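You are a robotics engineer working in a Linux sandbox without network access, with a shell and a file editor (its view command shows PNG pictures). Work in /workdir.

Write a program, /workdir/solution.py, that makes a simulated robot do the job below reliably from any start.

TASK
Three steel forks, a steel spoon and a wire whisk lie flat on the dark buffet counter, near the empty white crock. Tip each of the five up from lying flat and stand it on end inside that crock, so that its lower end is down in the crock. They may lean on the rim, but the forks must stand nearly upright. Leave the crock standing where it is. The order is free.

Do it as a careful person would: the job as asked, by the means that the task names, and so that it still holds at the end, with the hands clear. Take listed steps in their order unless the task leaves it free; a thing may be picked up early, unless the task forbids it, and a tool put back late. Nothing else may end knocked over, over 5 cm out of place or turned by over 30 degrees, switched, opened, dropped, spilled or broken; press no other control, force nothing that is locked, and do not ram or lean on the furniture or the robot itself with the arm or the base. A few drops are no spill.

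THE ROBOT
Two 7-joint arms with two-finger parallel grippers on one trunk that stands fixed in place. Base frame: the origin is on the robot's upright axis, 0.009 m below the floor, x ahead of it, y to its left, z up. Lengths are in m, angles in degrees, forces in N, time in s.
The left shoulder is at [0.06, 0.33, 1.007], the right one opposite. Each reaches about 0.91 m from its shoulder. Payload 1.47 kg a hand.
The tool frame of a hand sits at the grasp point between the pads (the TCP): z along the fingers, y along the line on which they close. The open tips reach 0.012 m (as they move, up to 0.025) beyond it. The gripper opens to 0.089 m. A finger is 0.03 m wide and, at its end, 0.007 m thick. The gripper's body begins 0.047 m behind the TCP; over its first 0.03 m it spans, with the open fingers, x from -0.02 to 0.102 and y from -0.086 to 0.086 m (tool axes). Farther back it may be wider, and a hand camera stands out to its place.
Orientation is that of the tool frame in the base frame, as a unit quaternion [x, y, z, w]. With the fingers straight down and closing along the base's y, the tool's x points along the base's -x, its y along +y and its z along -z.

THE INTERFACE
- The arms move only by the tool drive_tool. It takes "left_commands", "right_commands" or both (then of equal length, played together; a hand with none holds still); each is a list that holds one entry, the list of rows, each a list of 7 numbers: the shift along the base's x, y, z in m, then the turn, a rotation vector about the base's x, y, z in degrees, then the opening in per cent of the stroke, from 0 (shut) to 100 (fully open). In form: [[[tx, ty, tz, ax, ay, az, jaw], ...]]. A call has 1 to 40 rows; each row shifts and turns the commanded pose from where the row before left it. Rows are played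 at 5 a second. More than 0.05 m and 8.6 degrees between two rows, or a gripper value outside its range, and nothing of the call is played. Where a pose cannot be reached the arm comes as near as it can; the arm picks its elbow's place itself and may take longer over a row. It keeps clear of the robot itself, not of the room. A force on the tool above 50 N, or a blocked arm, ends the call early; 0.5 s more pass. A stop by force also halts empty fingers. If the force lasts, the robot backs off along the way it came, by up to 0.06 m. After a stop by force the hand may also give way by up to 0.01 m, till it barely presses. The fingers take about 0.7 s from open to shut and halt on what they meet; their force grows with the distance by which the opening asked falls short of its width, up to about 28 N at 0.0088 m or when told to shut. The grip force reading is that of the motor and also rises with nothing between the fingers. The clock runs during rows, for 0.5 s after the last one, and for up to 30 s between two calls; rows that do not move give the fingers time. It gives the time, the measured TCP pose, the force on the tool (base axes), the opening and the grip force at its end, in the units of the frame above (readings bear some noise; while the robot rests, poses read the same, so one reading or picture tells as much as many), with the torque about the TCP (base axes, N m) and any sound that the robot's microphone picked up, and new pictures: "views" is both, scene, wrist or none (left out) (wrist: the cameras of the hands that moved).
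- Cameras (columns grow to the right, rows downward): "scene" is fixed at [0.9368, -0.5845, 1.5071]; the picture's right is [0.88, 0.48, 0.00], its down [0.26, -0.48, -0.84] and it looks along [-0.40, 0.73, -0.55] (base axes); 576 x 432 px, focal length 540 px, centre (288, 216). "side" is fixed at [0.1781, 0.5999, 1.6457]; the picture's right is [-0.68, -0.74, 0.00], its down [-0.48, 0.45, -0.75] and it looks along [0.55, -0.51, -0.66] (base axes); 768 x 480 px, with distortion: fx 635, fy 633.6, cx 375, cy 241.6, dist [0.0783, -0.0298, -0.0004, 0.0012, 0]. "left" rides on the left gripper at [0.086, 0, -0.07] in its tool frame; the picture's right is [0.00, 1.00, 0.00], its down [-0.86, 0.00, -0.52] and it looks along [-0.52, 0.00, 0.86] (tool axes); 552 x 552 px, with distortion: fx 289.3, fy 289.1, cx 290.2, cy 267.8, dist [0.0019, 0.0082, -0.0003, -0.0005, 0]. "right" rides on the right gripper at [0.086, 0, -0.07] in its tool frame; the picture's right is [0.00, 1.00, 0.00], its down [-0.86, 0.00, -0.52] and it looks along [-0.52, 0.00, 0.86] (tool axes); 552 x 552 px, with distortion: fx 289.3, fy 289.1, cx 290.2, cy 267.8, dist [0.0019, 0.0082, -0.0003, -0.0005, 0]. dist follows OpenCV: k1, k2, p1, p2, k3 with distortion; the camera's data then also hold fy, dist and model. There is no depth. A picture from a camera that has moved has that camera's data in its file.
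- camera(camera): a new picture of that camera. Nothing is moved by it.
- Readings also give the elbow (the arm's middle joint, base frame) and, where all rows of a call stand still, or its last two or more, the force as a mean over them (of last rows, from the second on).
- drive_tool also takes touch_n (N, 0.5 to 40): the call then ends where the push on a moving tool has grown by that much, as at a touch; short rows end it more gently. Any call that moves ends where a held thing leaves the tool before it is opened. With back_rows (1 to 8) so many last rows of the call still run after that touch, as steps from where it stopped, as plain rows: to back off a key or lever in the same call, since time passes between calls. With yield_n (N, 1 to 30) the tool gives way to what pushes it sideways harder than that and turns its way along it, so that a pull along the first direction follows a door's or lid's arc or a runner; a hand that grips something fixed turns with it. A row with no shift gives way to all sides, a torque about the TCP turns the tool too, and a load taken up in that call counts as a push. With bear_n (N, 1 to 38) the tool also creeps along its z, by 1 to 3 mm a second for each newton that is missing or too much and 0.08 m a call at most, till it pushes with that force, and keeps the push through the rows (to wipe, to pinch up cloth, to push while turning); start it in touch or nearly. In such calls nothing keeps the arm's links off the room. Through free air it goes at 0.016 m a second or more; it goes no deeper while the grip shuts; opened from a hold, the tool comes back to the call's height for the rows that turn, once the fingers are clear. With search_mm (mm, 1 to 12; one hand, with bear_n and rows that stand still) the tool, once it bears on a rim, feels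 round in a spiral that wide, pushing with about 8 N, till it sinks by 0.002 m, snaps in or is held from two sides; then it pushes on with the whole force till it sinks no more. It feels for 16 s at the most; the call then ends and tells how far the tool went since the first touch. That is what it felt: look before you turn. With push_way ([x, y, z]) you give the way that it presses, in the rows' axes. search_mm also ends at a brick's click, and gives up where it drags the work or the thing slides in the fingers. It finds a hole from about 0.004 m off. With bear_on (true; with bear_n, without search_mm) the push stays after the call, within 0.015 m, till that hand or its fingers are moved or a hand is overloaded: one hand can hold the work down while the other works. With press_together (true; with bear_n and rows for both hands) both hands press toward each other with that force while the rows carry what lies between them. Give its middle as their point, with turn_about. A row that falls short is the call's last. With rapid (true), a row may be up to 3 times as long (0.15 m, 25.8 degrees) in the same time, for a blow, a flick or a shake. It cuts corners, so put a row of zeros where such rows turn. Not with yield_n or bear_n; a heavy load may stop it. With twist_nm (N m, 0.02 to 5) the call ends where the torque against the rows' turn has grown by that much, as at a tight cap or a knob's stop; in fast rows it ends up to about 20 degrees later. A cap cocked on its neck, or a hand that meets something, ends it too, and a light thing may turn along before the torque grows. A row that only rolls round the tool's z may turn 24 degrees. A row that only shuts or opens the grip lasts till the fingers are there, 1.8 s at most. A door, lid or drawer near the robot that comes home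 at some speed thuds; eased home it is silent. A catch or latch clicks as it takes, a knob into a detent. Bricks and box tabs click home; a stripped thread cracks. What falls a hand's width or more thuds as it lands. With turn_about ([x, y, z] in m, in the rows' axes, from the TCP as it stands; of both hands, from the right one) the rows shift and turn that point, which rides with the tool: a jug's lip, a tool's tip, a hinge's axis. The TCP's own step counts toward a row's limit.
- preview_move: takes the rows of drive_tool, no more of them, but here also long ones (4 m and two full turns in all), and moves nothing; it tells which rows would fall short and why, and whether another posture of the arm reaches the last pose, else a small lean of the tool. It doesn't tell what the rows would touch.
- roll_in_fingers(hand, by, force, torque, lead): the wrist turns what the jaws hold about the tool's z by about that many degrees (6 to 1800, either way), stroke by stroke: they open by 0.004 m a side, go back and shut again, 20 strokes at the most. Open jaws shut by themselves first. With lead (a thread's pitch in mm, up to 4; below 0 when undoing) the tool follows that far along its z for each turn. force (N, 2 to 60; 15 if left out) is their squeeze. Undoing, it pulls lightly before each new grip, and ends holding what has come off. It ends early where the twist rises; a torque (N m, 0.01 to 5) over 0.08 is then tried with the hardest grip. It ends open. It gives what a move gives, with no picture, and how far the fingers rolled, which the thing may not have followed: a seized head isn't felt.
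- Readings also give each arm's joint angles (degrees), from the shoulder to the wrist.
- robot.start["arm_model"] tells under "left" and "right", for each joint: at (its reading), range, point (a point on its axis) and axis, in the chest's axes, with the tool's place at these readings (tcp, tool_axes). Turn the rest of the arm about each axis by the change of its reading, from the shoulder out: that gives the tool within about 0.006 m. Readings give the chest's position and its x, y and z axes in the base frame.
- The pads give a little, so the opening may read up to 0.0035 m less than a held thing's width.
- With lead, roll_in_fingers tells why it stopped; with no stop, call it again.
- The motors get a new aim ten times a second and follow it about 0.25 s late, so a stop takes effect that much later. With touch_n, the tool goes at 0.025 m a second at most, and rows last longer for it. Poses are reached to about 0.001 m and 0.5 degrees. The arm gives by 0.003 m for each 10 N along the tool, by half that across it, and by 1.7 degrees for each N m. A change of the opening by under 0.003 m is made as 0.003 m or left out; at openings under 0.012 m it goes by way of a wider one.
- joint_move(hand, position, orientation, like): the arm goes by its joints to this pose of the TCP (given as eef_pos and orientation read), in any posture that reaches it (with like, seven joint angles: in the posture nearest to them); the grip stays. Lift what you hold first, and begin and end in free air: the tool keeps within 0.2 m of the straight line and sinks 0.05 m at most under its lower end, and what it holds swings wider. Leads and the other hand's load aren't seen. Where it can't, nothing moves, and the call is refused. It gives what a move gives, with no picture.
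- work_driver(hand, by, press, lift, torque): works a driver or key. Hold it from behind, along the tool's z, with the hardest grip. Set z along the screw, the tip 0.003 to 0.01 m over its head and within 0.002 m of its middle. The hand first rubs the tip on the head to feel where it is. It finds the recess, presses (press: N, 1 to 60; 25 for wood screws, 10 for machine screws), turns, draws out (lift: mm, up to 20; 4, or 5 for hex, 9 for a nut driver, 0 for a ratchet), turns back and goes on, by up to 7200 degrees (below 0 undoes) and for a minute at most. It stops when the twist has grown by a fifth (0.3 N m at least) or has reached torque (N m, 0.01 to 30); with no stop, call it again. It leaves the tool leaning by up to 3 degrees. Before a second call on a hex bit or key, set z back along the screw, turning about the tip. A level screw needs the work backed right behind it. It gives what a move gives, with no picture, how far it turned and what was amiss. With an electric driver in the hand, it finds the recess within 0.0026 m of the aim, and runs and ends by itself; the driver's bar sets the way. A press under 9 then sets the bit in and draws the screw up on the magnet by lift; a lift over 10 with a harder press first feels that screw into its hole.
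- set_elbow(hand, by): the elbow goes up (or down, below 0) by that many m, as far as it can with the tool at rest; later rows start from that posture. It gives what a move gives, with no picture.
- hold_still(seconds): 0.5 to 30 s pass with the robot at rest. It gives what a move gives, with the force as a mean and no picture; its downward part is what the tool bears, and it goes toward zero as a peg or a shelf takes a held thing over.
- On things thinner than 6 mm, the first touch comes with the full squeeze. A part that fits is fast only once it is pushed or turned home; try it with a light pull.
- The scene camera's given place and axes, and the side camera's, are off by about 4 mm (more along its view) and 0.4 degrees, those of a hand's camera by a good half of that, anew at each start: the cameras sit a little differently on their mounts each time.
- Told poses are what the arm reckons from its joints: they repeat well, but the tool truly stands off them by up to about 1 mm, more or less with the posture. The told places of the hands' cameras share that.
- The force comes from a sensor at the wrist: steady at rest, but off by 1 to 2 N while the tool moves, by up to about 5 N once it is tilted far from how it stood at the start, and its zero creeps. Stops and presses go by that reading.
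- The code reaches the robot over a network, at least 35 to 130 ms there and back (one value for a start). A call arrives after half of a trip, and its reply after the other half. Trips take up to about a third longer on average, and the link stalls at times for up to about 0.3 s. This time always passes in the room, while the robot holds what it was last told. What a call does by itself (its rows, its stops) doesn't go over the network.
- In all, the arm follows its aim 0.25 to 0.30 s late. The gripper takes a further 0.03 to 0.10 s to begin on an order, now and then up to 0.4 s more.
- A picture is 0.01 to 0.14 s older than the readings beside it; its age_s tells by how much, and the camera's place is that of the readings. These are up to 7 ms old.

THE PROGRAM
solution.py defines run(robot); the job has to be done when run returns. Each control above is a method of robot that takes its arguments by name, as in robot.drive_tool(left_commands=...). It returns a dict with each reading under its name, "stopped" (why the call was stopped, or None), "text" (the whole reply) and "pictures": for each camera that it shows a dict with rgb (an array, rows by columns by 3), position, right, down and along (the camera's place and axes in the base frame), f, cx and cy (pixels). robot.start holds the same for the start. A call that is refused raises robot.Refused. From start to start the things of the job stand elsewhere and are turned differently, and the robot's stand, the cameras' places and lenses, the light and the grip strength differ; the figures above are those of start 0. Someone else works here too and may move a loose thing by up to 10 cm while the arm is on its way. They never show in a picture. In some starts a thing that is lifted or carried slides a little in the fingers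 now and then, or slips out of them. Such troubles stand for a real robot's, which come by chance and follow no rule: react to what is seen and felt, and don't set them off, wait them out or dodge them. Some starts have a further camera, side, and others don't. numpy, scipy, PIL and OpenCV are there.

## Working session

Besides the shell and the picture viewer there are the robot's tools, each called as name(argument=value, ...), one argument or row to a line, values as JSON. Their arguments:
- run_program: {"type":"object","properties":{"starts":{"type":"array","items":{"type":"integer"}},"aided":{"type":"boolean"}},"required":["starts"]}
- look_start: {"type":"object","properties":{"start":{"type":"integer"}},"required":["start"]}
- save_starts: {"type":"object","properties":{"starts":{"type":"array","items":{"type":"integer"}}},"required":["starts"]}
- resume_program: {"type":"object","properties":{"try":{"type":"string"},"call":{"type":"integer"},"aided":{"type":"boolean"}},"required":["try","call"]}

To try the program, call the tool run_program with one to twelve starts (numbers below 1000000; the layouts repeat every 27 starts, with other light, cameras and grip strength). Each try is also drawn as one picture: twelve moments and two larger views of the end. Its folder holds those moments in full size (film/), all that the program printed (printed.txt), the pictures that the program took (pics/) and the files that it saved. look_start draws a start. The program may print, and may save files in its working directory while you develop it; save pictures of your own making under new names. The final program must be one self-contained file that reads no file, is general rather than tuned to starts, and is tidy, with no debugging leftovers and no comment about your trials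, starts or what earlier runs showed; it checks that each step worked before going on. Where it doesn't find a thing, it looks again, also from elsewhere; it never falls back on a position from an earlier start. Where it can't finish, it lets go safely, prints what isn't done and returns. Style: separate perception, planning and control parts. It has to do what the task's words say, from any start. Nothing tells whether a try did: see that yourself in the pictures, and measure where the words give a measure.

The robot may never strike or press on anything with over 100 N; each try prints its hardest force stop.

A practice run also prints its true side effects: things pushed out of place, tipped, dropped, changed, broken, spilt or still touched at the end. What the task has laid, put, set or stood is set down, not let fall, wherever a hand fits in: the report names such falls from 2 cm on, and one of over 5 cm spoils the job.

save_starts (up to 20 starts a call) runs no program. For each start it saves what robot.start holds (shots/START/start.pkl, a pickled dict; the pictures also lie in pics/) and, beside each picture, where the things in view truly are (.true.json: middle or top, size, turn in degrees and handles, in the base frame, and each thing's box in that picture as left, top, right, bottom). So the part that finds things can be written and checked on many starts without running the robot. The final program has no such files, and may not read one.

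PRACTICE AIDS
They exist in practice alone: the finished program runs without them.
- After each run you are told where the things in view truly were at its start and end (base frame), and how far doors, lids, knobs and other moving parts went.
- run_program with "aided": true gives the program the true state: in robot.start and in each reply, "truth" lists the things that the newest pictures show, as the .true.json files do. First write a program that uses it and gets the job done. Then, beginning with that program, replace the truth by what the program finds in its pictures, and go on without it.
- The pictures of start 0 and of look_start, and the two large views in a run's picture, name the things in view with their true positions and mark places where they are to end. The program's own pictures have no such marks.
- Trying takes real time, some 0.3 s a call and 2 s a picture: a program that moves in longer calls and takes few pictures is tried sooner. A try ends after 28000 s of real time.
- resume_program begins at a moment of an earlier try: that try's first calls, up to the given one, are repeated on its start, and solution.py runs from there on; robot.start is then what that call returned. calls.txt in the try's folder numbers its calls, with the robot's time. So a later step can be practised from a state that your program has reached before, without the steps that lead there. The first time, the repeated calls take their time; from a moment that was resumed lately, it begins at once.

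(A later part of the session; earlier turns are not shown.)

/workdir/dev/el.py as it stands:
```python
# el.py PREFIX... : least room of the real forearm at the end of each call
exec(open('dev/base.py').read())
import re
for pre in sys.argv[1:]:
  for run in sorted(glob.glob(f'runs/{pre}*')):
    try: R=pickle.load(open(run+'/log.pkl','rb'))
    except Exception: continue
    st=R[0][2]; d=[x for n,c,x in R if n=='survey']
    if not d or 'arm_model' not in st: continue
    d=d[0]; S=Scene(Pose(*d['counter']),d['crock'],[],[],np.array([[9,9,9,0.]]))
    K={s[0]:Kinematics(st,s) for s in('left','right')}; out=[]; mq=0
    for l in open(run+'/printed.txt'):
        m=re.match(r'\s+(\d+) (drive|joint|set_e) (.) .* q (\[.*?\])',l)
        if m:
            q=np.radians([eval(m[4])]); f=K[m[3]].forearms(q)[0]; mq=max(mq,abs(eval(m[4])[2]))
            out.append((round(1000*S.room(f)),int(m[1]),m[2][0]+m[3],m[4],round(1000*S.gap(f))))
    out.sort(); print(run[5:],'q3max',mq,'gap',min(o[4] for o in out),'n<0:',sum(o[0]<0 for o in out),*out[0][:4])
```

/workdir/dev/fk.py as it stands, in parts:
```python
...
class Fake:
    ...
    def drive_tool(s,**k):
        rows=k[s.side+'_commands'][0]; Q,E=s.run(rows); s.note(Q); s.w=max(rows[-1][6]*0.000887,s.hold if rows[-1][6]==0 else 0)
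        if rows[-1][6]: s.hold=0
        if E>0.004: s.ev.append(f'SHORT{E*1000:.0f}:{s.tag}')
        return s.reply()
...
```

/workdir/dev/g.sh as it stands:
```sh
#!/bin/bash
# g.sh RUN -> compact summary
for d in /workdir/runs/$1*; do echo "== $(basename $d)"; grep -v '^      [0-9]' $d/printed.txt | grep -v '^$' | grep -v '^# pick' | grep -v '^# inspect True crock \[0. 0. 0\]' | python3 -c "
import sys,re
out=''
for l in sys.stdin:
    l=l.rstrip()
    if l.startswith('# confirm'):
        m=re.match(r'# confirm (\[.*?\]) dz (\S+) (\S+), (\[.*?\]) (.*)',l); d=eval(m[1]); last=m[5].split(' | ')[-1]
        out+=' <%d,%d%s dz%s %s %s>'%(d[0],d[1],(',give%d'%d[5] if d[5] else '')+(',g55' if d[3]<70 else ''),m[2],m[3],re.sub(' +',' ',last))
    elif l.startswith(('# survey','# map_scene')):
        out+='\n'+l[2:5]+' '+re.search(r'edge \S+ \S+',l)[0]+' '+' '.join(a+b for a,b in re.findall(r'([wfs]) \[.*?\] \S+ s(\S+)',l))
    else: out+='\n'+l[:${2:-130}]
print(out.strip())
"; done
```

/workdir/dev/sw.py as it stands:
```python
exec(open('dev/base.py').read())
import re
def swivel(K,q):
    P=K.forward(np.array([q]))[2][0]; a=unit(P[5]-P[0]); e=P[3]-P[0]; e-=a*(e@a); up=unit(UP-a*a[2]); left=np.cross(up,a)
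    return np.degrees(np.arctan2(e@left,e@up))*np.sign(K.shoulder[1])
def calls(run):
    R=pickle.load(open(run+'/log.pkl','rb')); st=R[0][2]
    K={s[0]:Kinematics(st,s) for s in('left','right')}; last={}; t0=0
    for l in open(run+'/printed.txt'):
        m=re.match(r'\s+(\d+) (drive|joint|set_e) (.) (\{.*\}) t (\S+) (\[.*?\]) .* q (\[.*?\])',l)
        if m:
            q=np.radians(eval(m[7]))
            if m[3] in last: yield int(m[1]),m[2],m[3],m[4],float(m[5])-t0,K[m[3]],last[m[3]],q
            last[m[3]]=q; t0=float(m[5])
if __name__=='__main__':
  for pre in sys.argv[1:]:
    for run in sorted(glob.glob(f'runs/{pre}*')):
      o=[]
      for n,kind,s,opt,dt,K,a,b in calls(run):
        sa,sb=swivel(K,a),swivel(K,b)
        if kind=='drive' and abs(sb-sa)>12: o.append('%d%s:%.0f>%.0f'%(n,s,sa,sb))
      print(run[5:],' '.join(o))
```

```bash
cd /workdir && export OMP_NUM_THREADS=1 OPENBLAS_NUM_THREADS=1 && dev/g.sh 055 && python3 dev/el.py 055 && python3 dev/sw.py 055; grep '^# confirm' runs/055_start1065/printed.txt | cut -c1-250
```

```text
== 055_start1065
sur edge 0.25 -3 w0.73 s0.88 f0.83 f0.82 f0.77
Looking again: the spoon is no longer where it was
sur edge 0.25 -3 w0.72 f0.83 f0.83 s0.81 f0.77 <-45,-40 dz-1 0.9 s[-1 0 -1] t80> <45,0 dz1 0.6 w[-2 -7 -4] t82> <125,-50 dz-1 0.82 f[-1 0 -1] t100> <180,0 dz-3 0.8 f[-11 -1 3] t109> <-125,50 dz0 0.84 f[ 3 0 -1] t99>
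All five stand in the crock
== 055_start1136
sur edge 0.25 -4 w0.70 f0.89 s0.88 f0.86 f0.79 <-45,-40 dz-1 0.9 s[ 0 -2 -1] t81> <45,-20 dz3 0.6 w[ -5 -10 -3] t84> <125,-50 dz-3 0.83 f[ 1 -3 -1] t99> <-180,0 dz-3 0.8 f[ 2 -2 -1] t100> <-125,50 dz-2 0.79 f[ 3 1 -1] t98>
All five stand in the crock
== 055_start1146
sur edge 0.25 -3 w0.71 s0.87 f0.83 f0.82 f0.76
Looking again: stopped in row 11 (left hand): the held thing left the tool; the commanded pose is now the measured one
sur edge 0.25 -3 w0.67 f0.83 s0.81 f0.77 f0.77
Looking again: the spoon did not come up with the fingers
sur edge 0.25 -3 w0.69 f0.84 f0.83 f0.77 s0.74 <-45,-40 dz-2 0.91 s[ 0 1 -1] t82>
# inspect False crock [0. 0. 0] score 0.61 shift [ 1. -1. -1] turn [-0. -5. -2] err [-2 -1 -8] t92 <45,0 dz-5 0.61 w[ -4 -10 -3] t81> <125,-50 dz1 0.85 f[ 3 0 -2] t99>
Looking again: the fork did not come up with the fingers
sur edge 0.25 -3 f0.81 f0.76 <-180,0 dz-2 0.88 f[-1 0 -1] t100>
Looking again: stopped in row 10 (left hand): the held thing left the tool; the commanded pose is now the measured one
sur edge 0.25 -3 f0.78 <-125,50 dz-0 0.8 f[-3 1 -2] t98>
All five stand in the crock
== 055_start1147
sur edge 0.25 -4 w0.81 f0.85 s0.82 f0.81 f0.75 <-45,-40 dz2 0.91 s[-1 0 -1] t80>
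Looking again: the whisk is no longer where it was
sur edge 0.25 -4 w0.70 f0.84 f0.81 f0.75
# inspect False crock [0. 0. 0] score 0.80 shift [ 2.  0. -2] turn [-0. -2.  0] err [ 0  0 -3] t97 <45,-10 dz-1 0.61 w[-2 -9 -4] t81>
Looking again: the fork did not come up with the fingers
sur edge 0.25 -4 f0.86 f0.81 f0.75
Looking again: the fork did not come up with the fingers
sur edge 0.25 -4 f0.82 f0.80 f0.79 <123,-30 dz3 0.66 f[ 2 1 -1] t101> <-180,0 dz3 0.9 f[ 0 3 -2] t98> <-125,50 dz0 0.85 f[-3 -1 -1] t101>
All five stand in the crock
== 055_start1156
sur edge 0.25 -5 w0.82 s0.85 f0.83 f0.80 f0.73 <-45,-40 dz1 0.91 s[ 0 -1 -1] t80>
# inspect False crock [0. 0. 0] score 0.64 shift [-4.  2. -0] turn [-0. -3.  1] err [-2  0 -4] t88 <45,0 dz-3 0.62 w[-3 -8 -1] t80>
Looking again: the fork is no longer where it was
sur edge 0.25 -5 f0.81 f0.80 f0.73 <125,-50 dz2 0.73 f[ 0 -1 -1] t99> <-180,0 dz1 0.81 f[-1 0 -1] t99> <-125,50 dz-0 0.86 f[-2 -1 -1] t99>
All five stand in the crock
== 055_start1160
sur edge 0.25 -0 w0.62 f0.78 f0.75 s0.75 f0.68 <-45,-40 dz0 0.9 s[ 3 -1 0] t81> <45,0 dz-1 0.59 w[ -3 -13 -1] t83> <125,-50 dz1 0.88 f[6 2 1] t102> <-180,0 dz1 0.87 f[2 1 0] t99>
sur edge 0.25 -0 f0.68
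# PREVIEW left hand would fall short: row 19, 20, 21, 22, 23, 24 (row 19: the arm is stretched; short by 0.004 m and 2.0 degrees;  <-125,50 dz2 0.66 f[-3 1 -1] t98>
All five stand in the crock
== 055_start1161
sur edge 0.247 -3 w0.73 f0.83 f0.83 s0.81 f0.78 <-45,-20 dz1 0.91 s[-4 -1 0] t80>
# inspect False crock [0. 0. 0] score 0.47 shift [1. 1. 1] turn [  0. -15.  -1] err [-6  1 -4] t102 <45,0 dz-0 0.59 w[-4 -8 0] t82> <-180,0 dz2 0.89 f[ 1 3 -1] t98> <-121,20 dz1 0.75 f[ 3 -3 0] t102> <137,-30 dz2 0.63 f[ 1 1 -1] t98>
All five stand in the crock
== 055_start1163
sur edge 0.25 -4 w0.72 f0.86 s0.86 f0.83 f0.76 <-45,-40 dz-1 0.9 s[-1 0 -1] t80> <45,0 dz-0 0.64 w[-3 -6 0] t81> <125,-50 dz-0 0.78 f[-2 -1 -1] t97> <180,0 dz-1 0.86 f[ 0 -1 -1] t98> <-125,50 dz1 0.8 f[ 4 -2 0] t101>
All five stand in the crock
055_start1065 q3max 45 gap 74 n<0: 0 28 92 dl [-15, 22, 1, 114, -50, -36, 34]
055_start1136 q3max 50 gap 23 n<0: 0 49 69 dl [-47, 31, 36, 119, -29, -42, 0]
055_start1146 q3max 45 gap 96 n<0: 0 32 126 dl [-16, 22, 3, 114, -50, -36, 33]
055_start1147 q3max 78 gap 26 n<0: 1 -1 85 dl [-12, 55, -8, 52, -102, -48, 90]
055_start1156 q3max 42 gap 87 n<0: 0 11 70 dl [-26, 22, 13, 118, -50, -36, 28]
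055_start1160 q3max 113 gap 68 n<0: 0 18 72 dl [-32, 16, 9, 125, -52, -40, 30]
055_start1161 q3max 35 gap 120 n<0: 0 34 70 dl [-32, 23, 30, 118, -36, -29, 14]
055_start1163 q3max 40 gap 70 n<0: 0 64 70 dl [-29, 20, 17, 120, -44, -34, 23]
055_start1065 119l:7>26 124l:26>1 133l:2>17
055_start1136 69l:4>18 71l:18>37 80l:46>32 193l:4>16
055_start1146 157l:7>26 162l:25>1 171l:2>16
055_start1147 23l:16>-7 87l:-7>13 229l:9>26 234l:25>9
055_start1156 118l:-3>12 123l:12>-1 132l:0>24 159l:8>34 164l:34>-2 173l:1>14 175l:14>-1
055_start1160 24l:12>-9 33l:-9>24 38l:25>-11 201l:-2>-20 210l:-19>33
055_start1161 48l:-9>5 63l:-7>11 156l:-3>21
055_start1163 
# confirm [-45, -40, 12, 75, 0, 0] dz -1 0.9, [0 0 0] s[-1  0 -1] t80
# confirm [45, 0, 10, 75, 0, 0] dz 1 0.6, [-3  2 -3] s[-1  0 -1] t80 | w[-2 -7 -4] t82
# confirm [125, -50, 8, 75, 0, 0] dz -1 0.82, [0 0 0] s[-1  0 -1] t80 | w[-2 -7 -4] t82 | f[-1  0 -1] t100
# confirm [180, 0, 8, 75, 0, 0] dz -3 0.8, [0 0 0] s[-1  0 -1] t80 | w[-2 -7 -4] t82 | f[-1  0 -1] t100 | f[-11  -1   3] t109
# confirm [-125, 50, 8, 75, 0, 0] dz 0 0.84, [0 0 0] s[-1  0 -1] t80 | w[-2 -7 -4] t82 | f[-1  0 -1] t100 | f[-11  -1   3] t109 | f[ 3  0 -1] t99
```

```bash
cd /workdir && n=$(grep -n '^# confirm \[180' runs/055_start1065/printed.txt | cut -d: -f1); sed -n "$((n-42)),${n}p" runs/055_start1065/printed.txt | cut -c1-200; for r in 047 048 053 055; do grep -h '^# confirm' runs/${r}_*/printed.txt | awk -F'|' '{print $NF}' | grep -o 'f\[.*' | grep -o 't[0-9]*$'; done | sort | uniq -c
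```

```text
      162 drive l {} t 336.9 [0.6256, 0.196, 0.877] F [-0.2, 0.1, 0.1] w 0.0304 q [9, 26, 6, 97, -3, 57, 12]  
      0      > fo [0.627, 0.196, 0.857] y-5 t2
      163 drive l {} t 338.5 [0.6252, 0.1966, 0.9371] F [-0.3, 0.2, 0.1] w 0.0304 q [8, 23, 6, 92, -2, 65, 12]  
      165 drive l {} t 341.5 [0.5503, 0.1997, 0.9308] F [-0.1, -0.2, 0.3] w 0.0304 q [12, -5, -2, 143, -52, 6, 58]  
      166 drive l {} t 342.9 [0.5503, 0.1996, 0.9307] F [-0.2, -0.2, 0.2] w 0.0356 q [12, -5, -2, 143, -52, 6, 58]  
      167 drive l {'touch_n': 5} t 344.8 [0.5512, 0.2008, 0.9008] F [-0.2, -0.1, 0.5] w 0.0356 q [9, 0, -1, 141, -69, 3, 73]  
      168 drive l {'views': 'wrist'} t 345.6 [0.5509, 0.2007, 0.9006] F [-0.4, -0.2, 0.5] w 0.0356 q [10, 0, -1, 141, -68, 4, 73]  
      169 drive l {'touch_n': 3} t 347.6 [0.5516, 0.2045, 0.871] F [-0.2, 0.0, 0.3] w 0.0356 q [9, 6, -3, 136, -92, 1, 93]  
      170 drive l {} t 349.2 [0.5507, 0.204, 0.8711] F [0.4, 0.4, 2.2] w 0.0168 q [9, 6, -3, 136, -96, 1, 97]  
      0      > fo [0.628, 0.197, 0.857] y-6 t2
      171 drive l {} t 350.4 [0.5511, 0.2037, 0.8747] F [0.1, -0.1, 0.1] w 0.0168 q [9, 5, -3, 137, -92, 1, 93]  
      0      > fo [0.628, 0.197, 0.861] y-6 t2
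      172 drive l {} t 351.9 [0.5502, 0.2042, 0.9006] F [-0.1, -0.1, 0.2] w 0.0168 q [9, 0, -2, 141, -71, 2, 73]  
      0      > fo [0.628, 0.197, 0.875] y-6 t4
# pick f [0.627, 0.198, 0.853] -5 s1.00 aim - st -0.074 w 0.0168 [-1  1 15] t4
      0      > fo [0.628, 0.197, 0.874] y-6 t4
      174 drive l {} t 358.3 [0.7493, 0.2173, 1.0377] F [-0.1, -0.1, -0.1] w 0.0168 q [-2, 19, 10, 99, 36, 24, 152]  
      0      > fo [0.759, 0.191, 0.961] y-116 t87
      176 drive l {} t 361.2 [0.7666, 0.1462, 1.1599] F [-0.3, 0.1, 0.4] w 0.0168 q [20, 16, -6, 96, 5, 8, 176]  
      0      > fo [0.805, 0.138, 1.088] y-11 t104
      177 drive r {'views': 'wrist'} t 362.1 [0.5621, -0.3167, 1.2813] F [-0.3, -2.3, 0.1] w 0.0888 q [-19, -5, -6, 94, 64, 88, -89]  
      0      > fo [0.805, 0.138, 1.089] y-11 t104
# inspect True crock [0. 0. 0] score 0.00 shift [-0.  0. -0] turn [0. 0. 0] err [-18   3  -4] t104
      178 drive l {'touch_n': 2} t 368.2 [0.7842, 0.142, 1.0293] F [-0.3, 0.0, 0.2] w 0.0168 q [28, 28, -12, 97, 30, 2, 155]  
      0      > fo [0.815, 0.135, 0.954] y-8 t98
      179 drive l {'touch_n': 1.5} t 371.9 [0.7844, 0.1421, 1.017] F [0.1, 0.0, 1.3] w 0.0168 q [26, 29, -10, 97, 32, 0, 154]  stopped in row 16 (left hand): the force on the tool changed by as much a
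      0      > fo [0.816, 0.136, 0.942] y-9 t98
      180 drive l {} t 372.9 [0.7845, 0.1422, 1.0178] F [-0.2, -0.1, 0.2] w 0.0168 q [26, 28, -10, 97, 31, 1, 154]  
      0      > fo [0.815, 0.136, 0.943] y-10 t98
      181 drive l {'touch_n': 1.2} t 374.9 [0.7722, 0.1446, 1.0176] F [-0.1, -0.3, -0.1] w 0.0168 q [18, 26, 2, 102, 34, -8, 148]  
      0      > fo [0.808, 0.137, 0.945] y-11 t102
      182 drive l {'touch_n': 1.0} t 377.2 [0.7723, 0.1448, 1.0134] F [-0.1, -0.1, 0.8] w 0.0168 q [17, 27, 3, 102, 34, -9, 148]  stopped in row 9 (left hand): the force on the tool changed by as much
      0      > fo [0.808, 0.137, 0.941] y-11 t102
      183 drive l {} t 378.6 [0.7724, 0.1448, 1.0134] F [-0.1, 0.0, 0.3] w 0.024 q [17, 27, 3, 102, 34, -9, 148]  
      0      > fo [0.799, 0.141, 0.937] y-16 t109; wh [0.859, 0.157, 1.002] y25 t82
      184 drive l {} t 381.9 [0.6832, 0.1675, 1.0876] F [-0.3, -0.2, 0.5] w 0.024 q [40, 5, -22, 122, 24, -5, 159]  
      0      > fo [0.799, 0.142, 0.937] y-18 t109
      185 joint l {} t 387.3 [0.7113, 0.2332, 1.073] F [-0.2, -0.2, 0.5] w 0.024 q [1, 8, 7, 110, 62, 18, -73]  
      186 drive l {} t 389.1 [0.7112, 0.233, 1.0726] F [-0.1, -0.1, 0.3] w 0.0884 q [1, 8, 7, 110, 62, 18, -73]  
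      187 drive l {'views': 'wrist'} t 389.9 [0.7112, 0.233, 1.0726] F [-0.1, -0.2, 0.4] w 0.0884 q [1, 8, 7, 110, 62, 18, -73]  
      188 joint l {} t 393.7 [0.676, 0.0978, 1.0733] F [-0.3, 0.1, 0.5] w 0.0884 q [27, 8, -6, 110, -62, 18, 73]  
      189 drive l {'views': 'wrist'} t 394.5 [0.6759, 0.0977, 1.073] F [-0.1, 0.1, 0.4] w 0.0884 q [27, 8, -6, 110, -62, 18, 73]  
# confirm [180, 0, 8, 75, 0, 0] dz -3 0.8, [0 0 0] s[-1  0 -1] t80 | w[-2 -7 -4] t82 | f[-1  0 -1] t100 | f[-11  -1   3] t109
      9 t100
      5 t101
      2 t102
      1 t109
      1 t97
     12 t98
     12 t99
```

```bash
cd /workdir && cat src/c_find.py
```

```text
CELL = 0.0025


def mean_seen(values, weights=1):
    """The mean over those views that see each place."""
    return np.nansum(values * weights, 0) / ((np.isfinite(values) * weights).sum(0) + 1e-9)


def outline(shape, count):
    """Points on the edge of a fork or spoon, and the outward directions there."""
    x = shape.stations(count)
    points, outward = [], []
    for side, end in ((-1, shape.x[0]), (1, shape.x[-1])):
        points += [shape.spine(x, side), shape.spine(np.full(4, end), np.linspace(-0.85, 0.85, 4))]
        outward += [unit(np.outer(-shape.slope(x), [1, 0, 0]) + [0, side, 0]), np.tile([side, 0, 0], (4, 1))]
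    return np.vstack(points), np.vstack(outward) @ shape.face.turn.T


def flatware_likeness(shape, views, places, turns, coarse):
    """For each pose: how clearly the outline shows as brighter than the ground, in views that face it."""
    points, outward = outline(shape, 30)
    gap, blur = (0.003, 1.5) if coarse else (0.001, 0.7)
    inner, outer = (places[:, None] + (points + g * outward) @ turns.transpose(0, 2, 1) for g in (-gap, gap))
    steps = np.array([np.log((v.brightness(inner, blur) + 0.1) / (v.brightness(outer, blur) + 0.1)) for v in views])
    facing = np.square([(turns @ shape.face.turn[:, 2] * unit(places - v.origin)).sum(1) for v in views])
    seen = np.maximum(np.isfinite(steps).any(0).sum(1), 0.7 * len(points))
    return mean_seen(np.tanh(steps / 0.6), facing[..., None]).sum(1) / seen


def ridge_likeness(shape, views, places, turns, coarse):
    """For each pose of a fork on its edge, whose faces may be dark: how well the grain follows its upper edge."""
    ridge = places[:, None] + shape.spine(shape.stations(31), np.sign(shape.face.turn[2, 1])) @ turns.transpose(0, 2, 1)
    points, along = (ridge[:, 1:] + ridge[:, :-1]) / 2, unit(np.diff(ridge, axis=1))
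    grains, blur = [], 3.0 if coarse else 1.5
    for view in views:
        across = unit(np.cross(along, points - view.origin))
        on, *beside = (view.grain(points + gap * across, along, across, blur) for gap in (0, -0.02, 0.02))
        grains.append(on - 0.5 * np.nansum(beside, 0))
    return mean_seen(np.array(grains)).mean(1)


def whisk_probes():
    """Stations along the whisk, offsets across it, the directions of the grain there, and weights."""
    def patch(x, shares, weight, fan=0, margin=0.0, angle=0.0):
        x, share = (a.ravel() for a in np.meshgrid(x, shares))
        return [x, share * (WHISK.half_width(x) + margin),
                angle + fan * np.degrees(np.arctan(share * WHISK.slope(x))), np.full(len(x), weight / len(x))]

    handle, wires = np.linspace(-0.127, -0.027, 10), np.linspace(-0.005, 0.14, 20)
    return np.hstack([patch(handle, [-0.9, -0.3, 0.3, 0.9], 0.4),
                      patch(handle, [-1, 1], -0.4, margin=0.008),
                      patch([-0.133, -0.018, 0.141], [-0.5, 0.5], 0.06, angle=90),
                      patch(wires, [-0.95, -0.6, 0.6, 0.95], 1.3, fan=1),
                      patch(wires, [-0.95, -0.6, 0.6, 0.95], -0.8, fan=-1),  # a straight edge does not fan out
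                      patch(wires, [-1, 1], -0.5, fan=1, margin=0.008)])


def whisk_likeness(shape, views, places, turns, coarse, bias=0):
    """For each pose: how well the pictures' grain follows the handle and wires, and only them.

    With a bias, views that see the whisk end on count less than those from the side.
    """
    x, offset, angle, weight = whisk_probes()
    cos, sin, _ = level(angle).T[..., None]
    spine, axis = places[:, None] + shape.spine(x) @ turns.transpose(0, 2, 1), turns[:, None, :, 0]
    normals = np.array([np.cross(axis, unit(places[:, None] - view.origin)) for view in views])
    grains = [view.grain(spine + offset[:, None] * sideways, cos * axis + sin * sideways,
                         cos * sideways - sin * axis, 3.0 if coarse else 1.5)
              for view, sideways in zip(views, unit(normals))]
    return mean_seen(np.array(grains), np.linalg.norm(normals, axis=-1) ** bias) @ weight


def fit_utensil(guess, views, spread, pivot=0.0, likeness=None):
    """Refines a pose by shifts and turns of about that spread, in its own axes at that station."""
    shape, centre = guess.shape, guess.shape.spine(pivot)
    likeness = likeness or (whisk_likeness if shape is WHISK else flatware_likeness)

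    def poses(changes):
        turns = guess.pose.turn @ Rot.from_rotvec(changes[:, 3:], degrees=True).as_matrix()
        return guess.pose(centre + changes[:, :3]) - turns @ centre, turns

    def score(steps, coarse):
        return likeness(shape, views, *poses(steps * spread), coarse)

    best = np.zeros(6)
    for coarse, width in ((True, 1.0), (False, 0.3)):
        best, _ = climb(lambda s: score(s, coarse) - 0.004 * (s ** 2).sum(1), best, [width] * 6, 7)
    places, turns = poses(best[None] * spread)
    return Utensil(shape, Pose(places[0], turns[0]), score(best[None], likeness is flatware_likeness)[0])


def scan(shape, grid, plans, probes, weights):
    """Slides and turns probes over plans of the counter; gives the poses of highest weighted sum."""
    half = int(np.abs(probes).max() / CELL) + 5
    axes = unit(np.array([grid[1, 0], grid[0, 1]]) - grid[0, 0])
    headings, scores = np.arange(0, 360, 4.0), []
    for heading in headings:
        cells = tuple((axes @ spin(UP, heading) @ probes.T / CELL).round().astype(int) + half)
        scores.append(0)
        for plan, weight in zip(plans, weights(heading)):
            kernel = np.zeros((2 * half + 1,) * 2, np.float32)
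            np.add.at(kernel, cells, weight)
            scores[-1] += cv2.filter2D(plan.astype(np.float32), -1, kernel, borderType=cv2.BORDER_CONSTANT)
    top, which = np.max(scores, 0), np.argmax(scores, 0)
    peaks = sorted(zip(*np.nonzero(top == ndimage.maximum_filter(top, 7))), key=lambda cell: -top[cell])
    return distinct(Utensil(shape, Pose(grid[p], spin(UP, headings[which[p]])), top[p]) for p in peaks[:60])


def distinct(utensils):
    """Of utensils that lie in one place, keeps the one that shows best."""
    kept = []
    for utensil in sorted(utensils, key=lambda u: -u.score):
        if all(utensil.overlap(other) < 0.35 for other in kept):
            kept.append(utensil)
    return kept


def plan_grid(middle, heading, near, far, half_width):
    """Places on the counter in rows across that heading."""
    return middle + np.moveaxis(np.mgrid[near:far:CELL, -half_width:half_width:CELL], 0, -1) @ spin(UP, heading).T[:2]


def plan_grain(views, grid):
    """The grain at these places, along the base's x and along its diagonal."""
    return [mean_seen(np.array([v.grain(grid, level(a), level(a + 90), 2.0) for v in views])) for a in (0.0, 45.0)]


def find_counter(views, crock):
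    """The pose of the counter's front edge before the crock, with x into the counter; or None.

    Doors, drawers and the floor show straight lines too, but only the edge has plain stone behind it.
    """
    edges = []
    for heading in heading_of(crock) + np.arange(-36, 37, 0.75):
        grid = plan_grid(crock, heading, -0.4, -0.06, 0.3)[:, ::4]
        grains = [v.grain(grid, level(heading + 90), level(heading), 1.5) for v in views]
        streaks = np.nan_to_num(np.fmin.reduce(grains)).mean(1)
        onset = streaks[:-24] - np.max([streaks[behind:behind - 24] for behind in range(4, 24)], 0)
        edges.append((onset.max(), Pose(grid[onset.argmax()].mean(0), spin(UP, heading))))
    score, edge = max(edges, key=lambda pair: pair[0])
    return edge if score > 0.35 else None


LYING = np.array([0.008, 0.003, 0.003, 0, 0, 3])


def search_grid(counter):
    return plan_grid(counter([0, 0.1, 0]), heading_of(counter.turn[:, 0]), -0.06, 0.52, 0.5)


def within(utensils, counter, low, high=(1, 1)):
    """Those of the utensils that have their middle between these corners, in from the edge and to the left."""
    places = ((utensil, counter.inverse()(utensil.pose.place)[:2]) for utensil in utensils)
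    return [utensil for utensil, place in places if (place > low).all() and (place < high).all()]


def both_ways(seeds, shapes):
    """Each of the shapes in the place of each seed, pointing either way."""
    return [Utensil(shape, seed.pose @ Pose(np.zeros(3), spin(UP, way)))
            for seed in seeds for shape in shapes for way in (0, 180)]


def find_flatware(views, counter):
    """Forks and spoons on each of their faces, fitted to the bright streaks on the counter."""
    grid = search_grid(counter)
    dimmest = np.fmin.reduce([v.brightness(grid + 0.007 * UP) for v in views])  # glare is not in all views
    streaks = ndimage.white_tophat(np.log(np.nan_to_num(dimmest, nan=1.0) + 0.1), 15) * np.isfinite(dimmest)
    points, outward = outline(FORK, 30)
    seeds = scan(FORK, grid, [streaks], np.vstack([points - 0.003 * outward, points + 0.005 * outward]),
                 lambda heading: [np.repeat([1, -1], len(points)) / len(points)])
    guesses = both_ways(within(seeds, counter, (0.005, -0.32))[:8], FLATWARE)
    fits = [fit_utensil(guess, views, LYING * 1.5) for guess in guesses]
    return [replace(fit, score=fit.score - 0.04 * fit.shape.turned_over) for fit in fits]


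def find_ridges(views, counter):
    """Forks on their edges, fitted to the thin lines on the open part of the counter; the clearest first."""
    grid, corners = search_grid(counter), ((0.025, -0.19), (0.28, 0.31))
    probes = np.array([(x, y, 0) for y in (0, -0.025, 0.025) for x in FORK.stations(30)])
    seeds = scan(FORK, grid, plan_grain(views, grid + 0.012 * UP), probes,
                 lambda heading: np.outer(level(2 * heading), np.repeat([1, -0.5, -0.5], 30)))
    guesses = both_ways(within(seeds, counter, *corners)[:6], [face for face in FORK.faces() if face.on_edge])
    fits = [fit_utensil(guess, views, LYING * 2, likeness=ridge_likeness) for guess in guesses]
    return distinct(fit for fit in within(fits, counter, *corners) if fit.score > 0.74)


def find_whisk(views, counter):
    """What looks like the whisk lying on the counter, the clearest first."""
    grid = search_grid(counter)
    x, offset, angle, weight = whisk_probes()
    seeds = scan(WHISK, grid, plan_grain(views, grid + 0.02 * UP), np.column_stack([x, offset, 0 * x]),
                 lambda heading: level(2 * (heading + angle)).T * weight)
    return distinct(fit_utensil(seed, views, LYING * 1.5) for seed in within(seeds, counter, (0.005, -0.18))[:4])


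def find_utensils(views, scene, missing, thorough=False):
    """Those of the missing utensils that lie on the counter; one that is known may show less clearly."""
    counter, ring = scene.counter, scene.crock + CROCK_RADIUS * level(np.arange(0, 360, 15))
    for view in views:
        view.hide(np.vstack([ring + 0.03 * UP, ring + CROCK_HEIGHT * UP]))
    known = [fit_utensil(utensil, views, LYING) for utensil in scene.lying]
    new = find_flatware(views, counter) + (find_whisk(views, counter) if WHISK in missing else [])
    clear = [u for u in known if u.score > 0.45] + [u for u in new if u.score > 0.54]
    clear.sort(key=lambda u: (u.shape is not WHISK, -u.score))
    found, missing = [], list(missing)
    for utensil in clear + (find_ridges(views, counter) if thorough else []):
        if utensil.shape in missing and all(utensil.overlap(other) < 0.35 for other in found):
            utensil.pose.place[2] = counter.place[2]
            found.append(utensil)
            missing.remove(utensil.shape)
    return found


def fit_hanging_whisk(whisk, views, station):
    """The whisk as it hangs from the fingers at that station, where it may have swung."""
    fits = [fit_utensil(whisk.swung(station, angle), views, np.array([0.004, 0.002, 0.002, 0, 4, 2]), station)
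            for angle in (0, -10, -20, 8)]
    return max(fits, key=lambda seen: seen.score - np.linalg.norm(whisk.pose.twist_to(seen.pose)) / 300)


def leaning_poses(shape, crock):
    """Places and turns with the utensil's foot on the crock's floor and its shaft anywhere on the rim."""
    bearing, lean = np.mgrid[0:360:4.0, 6:36:3.0].reshape(2, -1)
    turns = spin(UP, bearing) @ spin([0, 1, 0], lean + (-86 if shape is WHISK else 90))
    reach = CROCK_BORE - shape.half_width(0) - CROCK_HEIGHT * np.tan(np.radians(lean))
    return crock + CROCK_FLOOR * UP + reach[:, None] * level(bearing) - turns @ shape.spine(shape.foot), turns


def find_standing_whisk(views, crock):
    """The whisk as it leans anywhere on the crock's rim, or None."""
    places, turns = leaning_poses(WHISK, crock)
    likeness, spread = partial(whisk_likeness, bias=4), np.array([0.002, 0.006, 0.006, 0, 4, 4])
    fits = [fit_utensil(Utensil(WHISK, Pose(places[i], turns[i])), views, spread, likeness=likeness)
            for i in np.argsort(-likeness(WHISK, views, places, turns, True))[:3]]
    seen = max(fits, key=lambda whisk: whisk.score)
    return seen if seen.score > 0.44 else None


def find_standing_flatware(expected, views, earlier):
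    """The fork or spoon, if a new handle's end shows over the rim where that pose puts it; else None."""
    station, handle_end = np.mean(HANDLE_END.x), Utensil(HANDLE_END, expected.pose @ expected.shape.face)
    changes = [view.change_since(before, expected.at(station)) for view, before in zip(views, earlier)]
    score = fit_utensil(handle_end, changes, np.array([0.003, 0.006, 0.006, 15, 3, 3]), station).score
    return replace(expected, score=score) if score > 0.55 else None
```

```bash
cd /workdir && sed -n 1,175p src/b_see.py
```

```text
# ======================================================================================
# Perception
# ======================================================================================

class View:
    """One picture with its camera. Steel and white glaze are bright in its darkest colour."""

    def __init__(self, picture, tool=None, opening=None):
        self.origin = np.array(picture["position"], float)
        self.axes = np.array([picture[k] for k in ("right", "down", "along")], float)
        self.focal = np.array([picture["f"], picture.get("fy", picture["f"])])
        self.centre = np.array([picture["cx"], picture["cy"]]) - 0.5
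        self.dist = picture.get("dist", np.zeros(5))
        rgb = picture["rgb"].astype(np.float32)
        darkest = rgb.min(2)
        white = rgb[darkest >= np.percentile(darkest, 95)].mean(0)
        self.shine, self.grey = (rgb / white).min(2), (rgb / white).mean(2)
        self.clear = np.ones(darkest.shape, np.uint8)
        if tool is not None:
            self.hide_gripper(tool, opening)
        self.blurred, self.streaks = {}, {}

    def project(self, points):
        local = (points - self.origin) @ self.axes.T
        x, y = np.clip(np.moveaxis(local[..., :2] / np.maximum(local[..., 2:], 1e-4), -1, 0), -1.3, 1.3)
        k1, k2, p1, p2, k3 = self.dist
        r = x * x + y * y
        gain = 1 + r * (k1 + r * (k2 + r * k3))
        bent = [x * gain + 2 * p1 * x * y + p2 * (r + 2 * x * x),
                y * gain + 2 * p2 * x * y + p1 * (r + 2 * y * y)]
        return np.stack(bent, -1) * self.focal + self.centre

    def hide(self, points):
        """Leaves the outline round these points out of all later readings."""
        cv2.fillConvexPoly(self.clear, cv2.convexHull(self.project(points).round().astype(np.int32)), 0)
        self.blurred, self.streaks = {}, {}

    def hide_gripper(self, tool, opening):
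        pad, tip = opening / 2, 0.026 - 1.6 * opening ** 2
        finger = [(pad, tip), (pad + 0.009, tip), (pad + 0.014, tip - 0.02), (pad + 0.014, -0.03), (pad, -0.03)]
        knuckle = [(pad, tip - 0.045), (pad + 0.017, tip - 0.045), (0.055 + pad / 2, -0.056), (pad, -0.06)]
        for side, part in itertools.product((-1, 1), (finger, knuckle)):
            self.hide(tool([(x, side * y, z) for x in (-0.016, 0.016) for y, z in part]))
        self.clear[int(self.project(tool([0.022, 0, -0.039]))[1]):] = 0

    def change_since(self, earlier, place):
        """This view with only what is new round that place shining."""
        corners = place + 0.05 * np.array([[-1, -1], [-1, 1], [1, 1], [1, -1]]) @ self.axes[:2]
        warp = cv2.getPerspectiveTransform(np.float32(earlier.project(corners)), np.float32(self.project(corners)))
        before = cv2.warpPerspective(earlier.shine, warp, self.shine.shape[::-1])
        change = copy.copy(self)
        change.shine = 3 * np.abs(self.shine - self.shine.clip(cv2.erode(before, None), cv2.dilate(before, None)))
        change.blurred = {}
        return change

    def read(self, image, pixels):
        """The image's values at these pixels; NaN outside it."""
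        flat = pixels.reshape(-1, 2)
        grid = np.pad(flat, ((0, -len(flat) % 1024), (0, 0))).astype(np.float32).reshape(-1, 1024, 2)
        values = cv2.remap(image, grid, None, cv2.INTER_LINEAR, borderValue=np.nan)
        return values.ravel()[:len(flat)].reshape(pixels.shape[:-1])

    def brightness(self, points, blur=0.7):
        """The shine at these places in the room; NaN where they are not seen."""
        if blur not in self.blurred:
            self.blurred[blur] = np.where(self.clear, cv2.GaussianBlur(self.shine, (0, 0), blur), np.nan)
        return self.read(self.blurred[blur], self.project(points))

    def grain(self, points, along, across, blur):
        """From 1 where the picture's streaks run along at these places, to -1 where they run across."""
        if blur not in self.streaks:
            rows, columns = np.gradient(np.log(cv2.GaussianBlur(self.grey, (0, 0), 0.7) + 0.05))
            self.streaks[blur] = [np.where(self.clear, cv2.GaussianBlur(product, (0, 0), blur), np.nan)
                                  for product in (columns * columns, columns * rows, rows * rows)]
        pixels = self.project(points)
        xx, xy, yy = (self.read(image, pixels) for image in self.streaks[blur])
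        changes = []
        for way in (along, across):
            x, y = np.moveaxis(self.project(points + 0.001 * way) - pixels, -1, 0)
            changes.append((xx + 2e-4) * x * x + 2 * xy * x * y + (yy + 2e-4) * y * y + 1e-12)
        return (changes[1] - changes[0]) / (changes[1] + changes[0])


def climb(score, guess, spread, rounds=10, count=160):
    """Cross-entropy search for the parameters of highest score; gives them and their score."""
    random = np.random.default_rng(0)
    best = mean = np.array(guess, float)
    cover = np.diag(np.square(spread))
    for _ in range(rounds):
        trials = np.vstack([best, random.multivariate_normal(mean, cover, count)])
        scores = score(trials)
        elite = trials[np.argsort(-scores)[:count // 8]]
        best, mean, cover = elite[0], elite.mean(0), 0.25 * cover + 0.75 * np.cov(elite.T)
    return best, scores.max()


def crock_contrast(view, bases, gap, count):
    """For each place of the crock's base: how well its white outline shows in the view."""
    away = heading_of(bases - view.origin)[:, None]
    spread = np.linalg.norm((bases - view.origin)[:, :2], axis=1)[:, None]
    flank = 90 + np.degrees(np.arcsin(np.minimum(1, CROCK_RADIUS / spread)))
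    rim, foot, sides = np.linspace(-1, 1, 2 * count), np.linspace(1.3, 2.2, count), np.repeat([1, -1], count)
    height = np.concatenate([np.ones(2 * count), np.full(count, 0.02), np.tile(np.linspace(0.2, 0.9, count), 2)])
    outward = level(away + flank * np.concatenate([rim, foot, sides]))
    points = bases[:, None] + CROCK_RADIUS * outward + CROCK_HEIGHT * height[:, None] * UP
    arcs = slice(0, 3 * count)
    outward[:, arcs] = unit(np.cross(points[:, arcs] - view.origin, np.cross(UP, outward[:, arcs])))
    step = view.brightness(points - gap * outward) - view.brightness(points + gap * outward)
    return np.nan_to_num(np.tanh(step / 0.4)).mean(1)


def find_crock(views):
    """Searches the space before the robot; gives the middle of the crock's base, or None."""
    bases = np.mgrid[0.4:1.1:0.01, -0.9:0.9:0.01, 0.76:0.95:0.015].reshape(3, -1).T
    ring = np.vstack([0.03 * level(np.arange(0, 360, 60)) + z * UP for z in (0.03, 0.07, 0.11)])
    bases = bases[sum(v.brightness(bases + 0.07 * UP, 2.0) > 0.4 for v in views) >= 2]
    if not len(bases):
        return None

    def shown(bases, gap):
        return np.array([crock_contrast(v, bases, gap, 5) * (v.brightness(bases[:, None] + ring) > 0.35).mean(1)
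                         for v in views])

    guess = bases[np.argmax(shown(bases, 0.012).sum(0))]
    base, _ = climb(lambda b: shown(b, 0.008).sum(0), guess, [0.008] * 3)
    return base if shown(base[None], 0.008).max() > 0.5 else None


def fit_crock(views, base, rise=1e-6):
    """Refines the crock's place, its height within about that rise; gives it and how well it shows."""
    for gap, spread in ((0.005, [0.01, 0.01, rise]), (0.0015, [0.003, 0.003, rise / 2])):
        base, score = climb(lambda b: sum(crock_contrast(v, b, gap, 15) for v in views), base, spread)
    return base, score / len(views)


def crock_shift(view, base):
    """How far the crock has been moved from where this camera saw it before."""
    near = base + np.mgrid[-0.12:0.12:0.006, -0.12:0.12:0.006, 0:1].reshape(3, -1).T
    place, score = fit_crock([view], near[crock_contrast(view, near, 0.005, 5).argmax()])
    clearer = score > max(0.33, crock_contrast(view, base[None], 0.0015, 15)[0] + 0.1)
    return place - base if clearer and np.linalg.norm(place - base) > 0.003 else np.zeros(3)
```

```bash
cd /workdir && export OMP_NUM_THREADS=1 OPENBLAS_NUM_THREADS=1 && for v in 1 3 5 7 9; do echo v$v; grep -A16 'def inspect' dev/src_v$v/g_act.py | cut -c1-150 | head -20; done | head -90; cat dev/mont.py
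```

```text
v1
    def inspect(self, grasp):
        """Sees how the utensil sits in the fingers now, and where the crock is."""
        views = [self.arm.view(), self.watcher.view()]
        shape, tool = grasp.held.shape, self.arm.tool
        seen = fit_utensil(Utensil(shape, tool @ grasp.held.pose), views if shape is WHISK else views[:1],
                           np.array([0.005, 0.002, 0.002, 3, 5, 2]), grasp.station, either_way=True)
        grasp.held = Utensil(shape, tool.inverse() @ seen.pose, seen.score)
        crock, score = fit_crock(views, self.scene.crock)
        print('# crock seen', np.round(crock, 4), score, fit_crock(views[:1], self.scene.crock))

    def stand(self, utensil):
        grasp = self.pick(utensil)
        plan = self.planner.insertion(grasp, self.arm.posture)
        if plan is None:
            raise Trouble("no free place was found in the crock")
        heading = heading_of(plan.way_in[0].turn[:, 2])
        self.travel(self.planner.tipping_poses(grasp, heading), grasp, plan.posture)
v3
    def inspect(self, grasp):
        """Checks the hold and the crock's place; gives whether both are still as they were."""
        watched = self.watcher.view()
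        steady = self.check_crock([watched])
        if grasp.by_wires:
            before, tool = grasp.held, self.arm.tool
            seen = fit_hanging_whisk(Utensil(WHISK, tool @ before.pose), [self.arm.view(), watched], grasp.station)
            if np.linalg.norm(seen.at(grasp.foot) - tool(before.at(grasp.foot))) > 0.008 and seen.score > 0.35:
                grasp.held, steady = Utensil(WHISK, tool.inverse() @ seen.pose, seen.score), False
        if not self.arm.holding:
            raise Trouble(f"the {grasp.held.shape.name} slipped out of the fingers")
        return steady

    def plan_insertion(self, grasp, within=np.inf):
        plan = self.planner.insertion(grasp, self.arm.posture, within)
        if plan is None:
            raise Trouble("no free place was found in the crock")
v5
    def inspect(self, grasp):
        """Checks the hold and the crock's place; gives whether both are still as they were."""
        watched = self.watcher.view()
        steady = self.check_crock(watched)
        if grasp.by_wires:
            before, tool = grasp.held, self.arm.tool
            seen = fit_hanging_whisk(Utensil(WHISK, tool @ before.pose), [self.arm.view(), watched], grasp.station)
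            if np.linalg.norm(seen.at(grasp.foot) - tool(before.at(grasp.foot))) > 0.008 and seen.score > 0.35:
                grasp.held, steady = Utensil(WHISK, tool.inverse() @ seen.pose, seen.score), False
        if not self.arm.holding:
            raise Trouble(f"the {grasp.held.shape.name} slipped out of the fingers")
        return steady

    def plan_insertion(self, grasp, within=np.inf):
        plan = self.planner.insertion(grasp, self.arm.posture, within)
        if plan is None:
            raise Trouble("no free place was found in the crock")
v7
    def inspect(self, grasp):
        """Checks the hold and the crock's place; gives whether both are still as they were."""
        watched = self.watcher.view()
        steady = self.check_crock(watched)
        if grasp.by_wires:
            before, tool = grasp.held, self.arm.tool
            seen = fit_hanging_whisk(Utensil(WHISK, tool @ before.pose), [self.arm.view(), watched], grasp.station)
            if np.linalg.norm(seen.at(grasp.foot) - tool(before.at(grasp.foot))) > 0.008 and seen.score > 0.35:
                grasp.held, steady = Utensil(WHISK, tool.inverse() @ seen.pose, seen.score), False
        if not self.arm.holding:
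            raise Trouble(f"the {grasp.held.shape.name} slipped out of the fingers")
        return steady

    def plan_insertion(self, grasp, within=np.inf):
        plan = self.planner.insertion(grasp, self.arm.posture, within)
        if plan is None:
            raise Trouble("no free place was found in the crock")
v9
    def inspect(self, grasp):
        """Checks the hold and the crock's place; gives whether both are still as they were."""
        watched = self.watcher.view()
        steady = self.check_crock(watched)
        if grasp.by_wires:
            before, tool = grasp.held, self.arm.tool
            seen = fit_hanging_whisk(Utensil(WHISK, tool @ before.pose), [self.arm.view(), watched], grasp.station)
            if np.linalg.norm(seen.at(grasp.foot) - tool(before.at(grasp.foot))) > 0.008 and seen.score > 0.35:
                grasp.held, steady = Utensil(WHISK, tool.inverse() @ seen.pose, seen.score), False
        if not self.arm.holding:
            raise Trouble(f"the {grasp.held.shape.name} slipped out of the fingers")
        return steady

    def plan_insertion(self, grasp, within=np.inf):
        plan = self.planner.insertion(grasp, self.arm.posture, within)
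        if plan is None:
            raise Trouble("no free place was found in the crock")
import sys
from PIL import Image
def mont(files,out,cols,size=None):
    ims=[Image.open(f).convert('RGB') if isinstance(f,str) else Image.fromarray(f) for f in files]
    if size: ims=[i.resize((size,int(i.height*size/i.width)),Image.LANCZOS) for i in ims]
    w=max(i.width for i in ims);h=max(i.height for i in ims)
    W=Image.new('RGB',(cols*w,-(-len(ims)//cols)*h))
    for k,i in enumerate(ims): W.paste(i,(k%cols*w,k//cols*h))
    W.save(out)
if __name__=='__main__': mont(sys.argv[2:],'/workdir/dev/m.png',int(sys.argv[1]))
```

```bash
cd /workdir && grep -h -B0 '^# inspect' runs/0[2-5]*/printed.txt | grep -o 'score [0-9.]* .*err.*' | awk '$2=="0.00"' | grep -o 'err \[.*' | python3 -c "
import sys,re,numpy as np
E=np.array([[int(x) for x in re.findall(r'-?\d+',l)] for l in sys.stdin]); n=np.linalg.norm(E[:,:3],axis=1); print(len(E),np.percentile(n,[50,75,90,95,98])); print(E[np.argsort(-n)[:12]])"; grep -l 'inspect.*err \[' runs/*/printed.txt | wc -l
```

```text
384 [ 4.12310563  5.38516481  7.66153396 14.69693846 20.81550036]
[[  37 -132  226  174]
 [  43 -128  224  174]
 [  46 -122  226  174]
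 [ -24   12   -3   96]
 [ -24   12   -3   96]
 [ -11   24   -2   96]
 [ -17   17   -4  105]
 [ -20   13   -4  105]
 [ -18   -6   -2  101]
 [ -18    3   -4  104]
 [  -8  -13  -10   87]
 [  -9   12  -10   79]]
93
```

```bash
cd /workdir && python3 - <<'E'
import glob,re,numpy as np
for f in sorted(glob.glob('runs/0[2-5]*/printed.txt')):
    n=None; pk=''
    for l in open(f):
        m=re.match(r'\s+(\d+) (drive|joint)',l)
        if m: n=m[1]
        if l.startswith('# pick'): pk=l[7]+l[l.index(' w '):-1]
        if l.startswith('# inspect') and 'score 0.00' in l and 'err [' in l:
            e=[int(x) for x in re.findall(r'-?\d+',l[l.index('err ['):])]
            if np.linalg.norm(e[:2])>8: print(f[5:-12],n,e,pk)
E
cp solution.py /tmp/dev_solution.py; cat > solution.py <<'E'
import pickle
def run(robot):
    s='left' if robot.start['left_grip_width']<0.05 else 'right'
    r=robot.drive_tool(**{s+'_commands':[[[0]*7]]}, views='wrist'); r['side']=s
    pickle.dump(r,open('one.pkl','wb'))
E
```

```text
020_start16 60 [-11, 11, -4, 99] s w 0.0168 [ 2  0 16] t7
020_start16 65 [-13, 9, -4, 98] s w 0.0168 [ 2  0 16] t7
020_start16 70 [-10, 10, -4, 98] s w 0.0168 [ 2  0 16] t7
020_start16 75 [-9, 12, -5, 98] s w 0.0168 [ 2  0 16] t7
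020_start5 162 [-8, 4, -3, 93] f w 0.0168 [2 0 2] t2
022_start8 121 [3, -8, 1, 80] f w 0.0168 [-1  3  4] t3
024_start9 89 [-10, 10, -7, 82] w w [0.713, 0.489, 0.843] 20 s0.65 aim 0.98 st 0.040 w 0.0403 [-8 -3 13] t169
026_start127 88 [-5, 7, -11, 86] w w [0.641, 0.415, 0.851] 12 s0.68 aim 0.88 st 0.040 w 0.0391 [-12   4   5] t69
026_start131 87 [-9, 12, -10, 79] w w [0.713, 0.395, 0.843] 17 s0.73 aim 0.98 st 0.040 w 0.0403 [-10   2  14] t143
028_start134 195 [-1, 9, -2, 87] w w [0.725, 0.368, 0.85] -24 s0.00 aim 0.97 st 0.040 w 0.0418 [0 6 6] t72
039_start1030 255 [43, -128, 224, 174] s w 0.0168 [-89  18  33] t175
039_start1030 260 [46, -122, 226, 174] s w 0.0168 [-89  18  33] t175
039_start1030 265 [37, -132, 226, 174] s w 0.0168 [-89  18  33] t175
039_start1032 572 [-15, 1, -4, 107] f w 0.0168 [2 0 3] t2
039_start1032 610 [-17, -2, -2, 101] f w 0.0168 [0 0 3] t2
039_start1032 615 [-18, -6, -2, 101] f w 0.0168 [0 0 3] t2
039_start1035 207 [-9, 2, -12, 85] w w [0.711, 0.346, 0.842] -139 s0.71 aim 0.55 st -0.036 w 0.0186 [13  2  4] t74
042_start1050 362 [-17, 17, -4, 105] f w 0.0167 [0 1 3] t2
042_start1050 367 [-20, 13, -4, 105] f w 0.0167 [0 1 3] t2
042_start1050 372 [-24, 12, -3, 96] f w 0.0167 [0 1 3] t2
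042_start1050 377 [-11, 24, -2, 96] f w 0.0167 [0 1 3] t2
042_start1050 382 [-24, 12, -3, 96] f w 0.0167 [0 1 3] t2
042_start1051 224 [-11, 1, -2, 86] w w [0.656, 0.457, 0.851] 178 s0.70 aim 0.69 st -0.036 w 0.0208 [ 3 -6 10] t111
042_start1053 51 [-7, 4, -5, 102] s w 0.0167 [3 0 8] t3
042_start1055 87 [-4, 7, -2, 99] s w 0.0168 [0 1 4] t2
049_start1085 51 [-3, 8, -3, 99] s w 0.0166 [2 0 3] t2
049_start1085 237 [-10, 10, -4, 86] w w [0.74, 0.288, 0.856] 21 s0.70 aim - st 0.040 w 0.0403 [-5 -7  4] t35
049_start1088 372 [-11, 2, -9, 84] w w [0.802, -0.175, 0.853] -71 s1.00 aim - st 0.040 w 0.0384 [-10   6   7] t72
052_start1136 99 [-8, -13, -10, 87] w w [0.656, 0.403, 0.857] 141 s0.70 aim - st -0.036 w 0.0196 [14 -2 12] t112
053_start1067 91 [-7, 5, -10, 89] w w [0.791, -0.251, 0.851] -27 s1.00 aim - st 0.040 w 0.0433 [ 2 -5  7] t0
053_start1068 48 [-10, 5, -3, 94] s w 0.0168 [ 2  0 14] t5
055_start1065 177 [-18, 3, -4, 104] f w 0.0168 [-1  1 15] t4
```

resume_program(
  try="055_start1065",
  call=174,
  aided=true,
)

```text
start 1065: the program ran to its end; ended at 359 s after 1 calls; force stops 0; side effects: crock fork8 is still touched; picture: runs/056_start1065/film.png
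truly, at the start (base frame, m): fork middle [0.639, 0.063, 0.859], turned 175.0 degrees; fork middle [0.649, 0.137, 0.859], turned -3.0 degrees; fork middle [0.652, 0.207, 0.859], turned -3.0 degrees; spoon middle [0.732, 0.007, 0.859], turned -5.0 degrees; cutlery crock middle [0.828, 0.129, 0.92], turned -3.0 degrees; whisk middle [0.715, 0.343, 0.879], turned 37.0 degrees; serving tongs middle [0.589, -0.305, 0.895], turned -89.0 degrees
truly, at the end (base frame, m): fork middle [0.816, 0.169, 0.941], turned -67.0 degrees; fork middle [0.649, 0.137, 0.859], turned -3.0 degrees; fork middle [0.759, 0.191, 0.961], turned -116.0 degrees; spoon middle [0.849, 0.098, 0.939], turned 117.0 degrees; cutlery crock middle [0.828, 0.129, 0.92], turned -3.0 degrees; whisk middle [0.859, 0.157, 1.002], turned 24.0 degrees; oat rings dispenser knob middle [0.98, 0.282, 1.052], turned to -0.0 degrees (shut 0.0, open 360.0); granola dispenser knob middle [0.971, 0.092, 1.052], turned to -0.0 degrees (shut 0.0, open 360.0); oat rings dispenser middle [1.021, 0.28, 1.107], turned -93.0 degrees; cereal cabinet drawer middle [0.729, 0.161, 0.712], slid to 0.0759 (shut 0.0, open 0.4); granola dispenser middle [1.012, 0.09, 1.107], turned -93.0 degrees; corn flakes dispenser knob middle [0.989, 0.472, 1.052], turned to -0.0 degrees (shut 0.0, open 360.0); serving tongs middle [0.589, -0.305, 0.895], turned -89.0 degrees; milk jug lid middle [0.821, 0.599, 1.073], turned to -0.0 degrees (shut 0.0, open 85.0); bread loaf middle [0.684, -0.403, 0.916], turned -90.0 degrees; bread loaf middle [0.692, -0.227, 0.916], turned -90.0 degrees
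truly, parts that move: milk jug lid turns from 0 (shut) to 85 (open) degrees: -0 at the start, -0 to -0 on the way, -0 at the end; cereal cabinet drawer slides from 0 (shut) to 400 (open) mm: 75.9 at the start, 75.9 to 75.9 on the way, 75.9 at the end; cereal-side toaster cancel button slides from 0 (shut) to 2 (open) mm: -0 at the start, -0 to -0 on the way, -0 at the end; cereal-side toaster browning dial turns from 0 (shut) to 250 (open) degrees: 100 at the start, 100 to 100 on the way, 100 at the end; granola dispenser knob turns from 0 (shut) to 360 (open) degrees: -0 at the start, -0 to -0 on the way, -0 at the end; oat rings dispenser knob turns from 0 (shut) to 360 (open) degrees: -0 at the start, -0 to -0 on the way, -0 at the end; corn flakes dispenser knob turns from 0 (shut) to 360 (open) degrees: -0 at the start, -0 to -0 on the way, -0 at the end; cereal-side toaster lever slides from 0 (shut) to 76 (open) mm: -0 at the start, -0 to -0 on the way, -0 at the end
```

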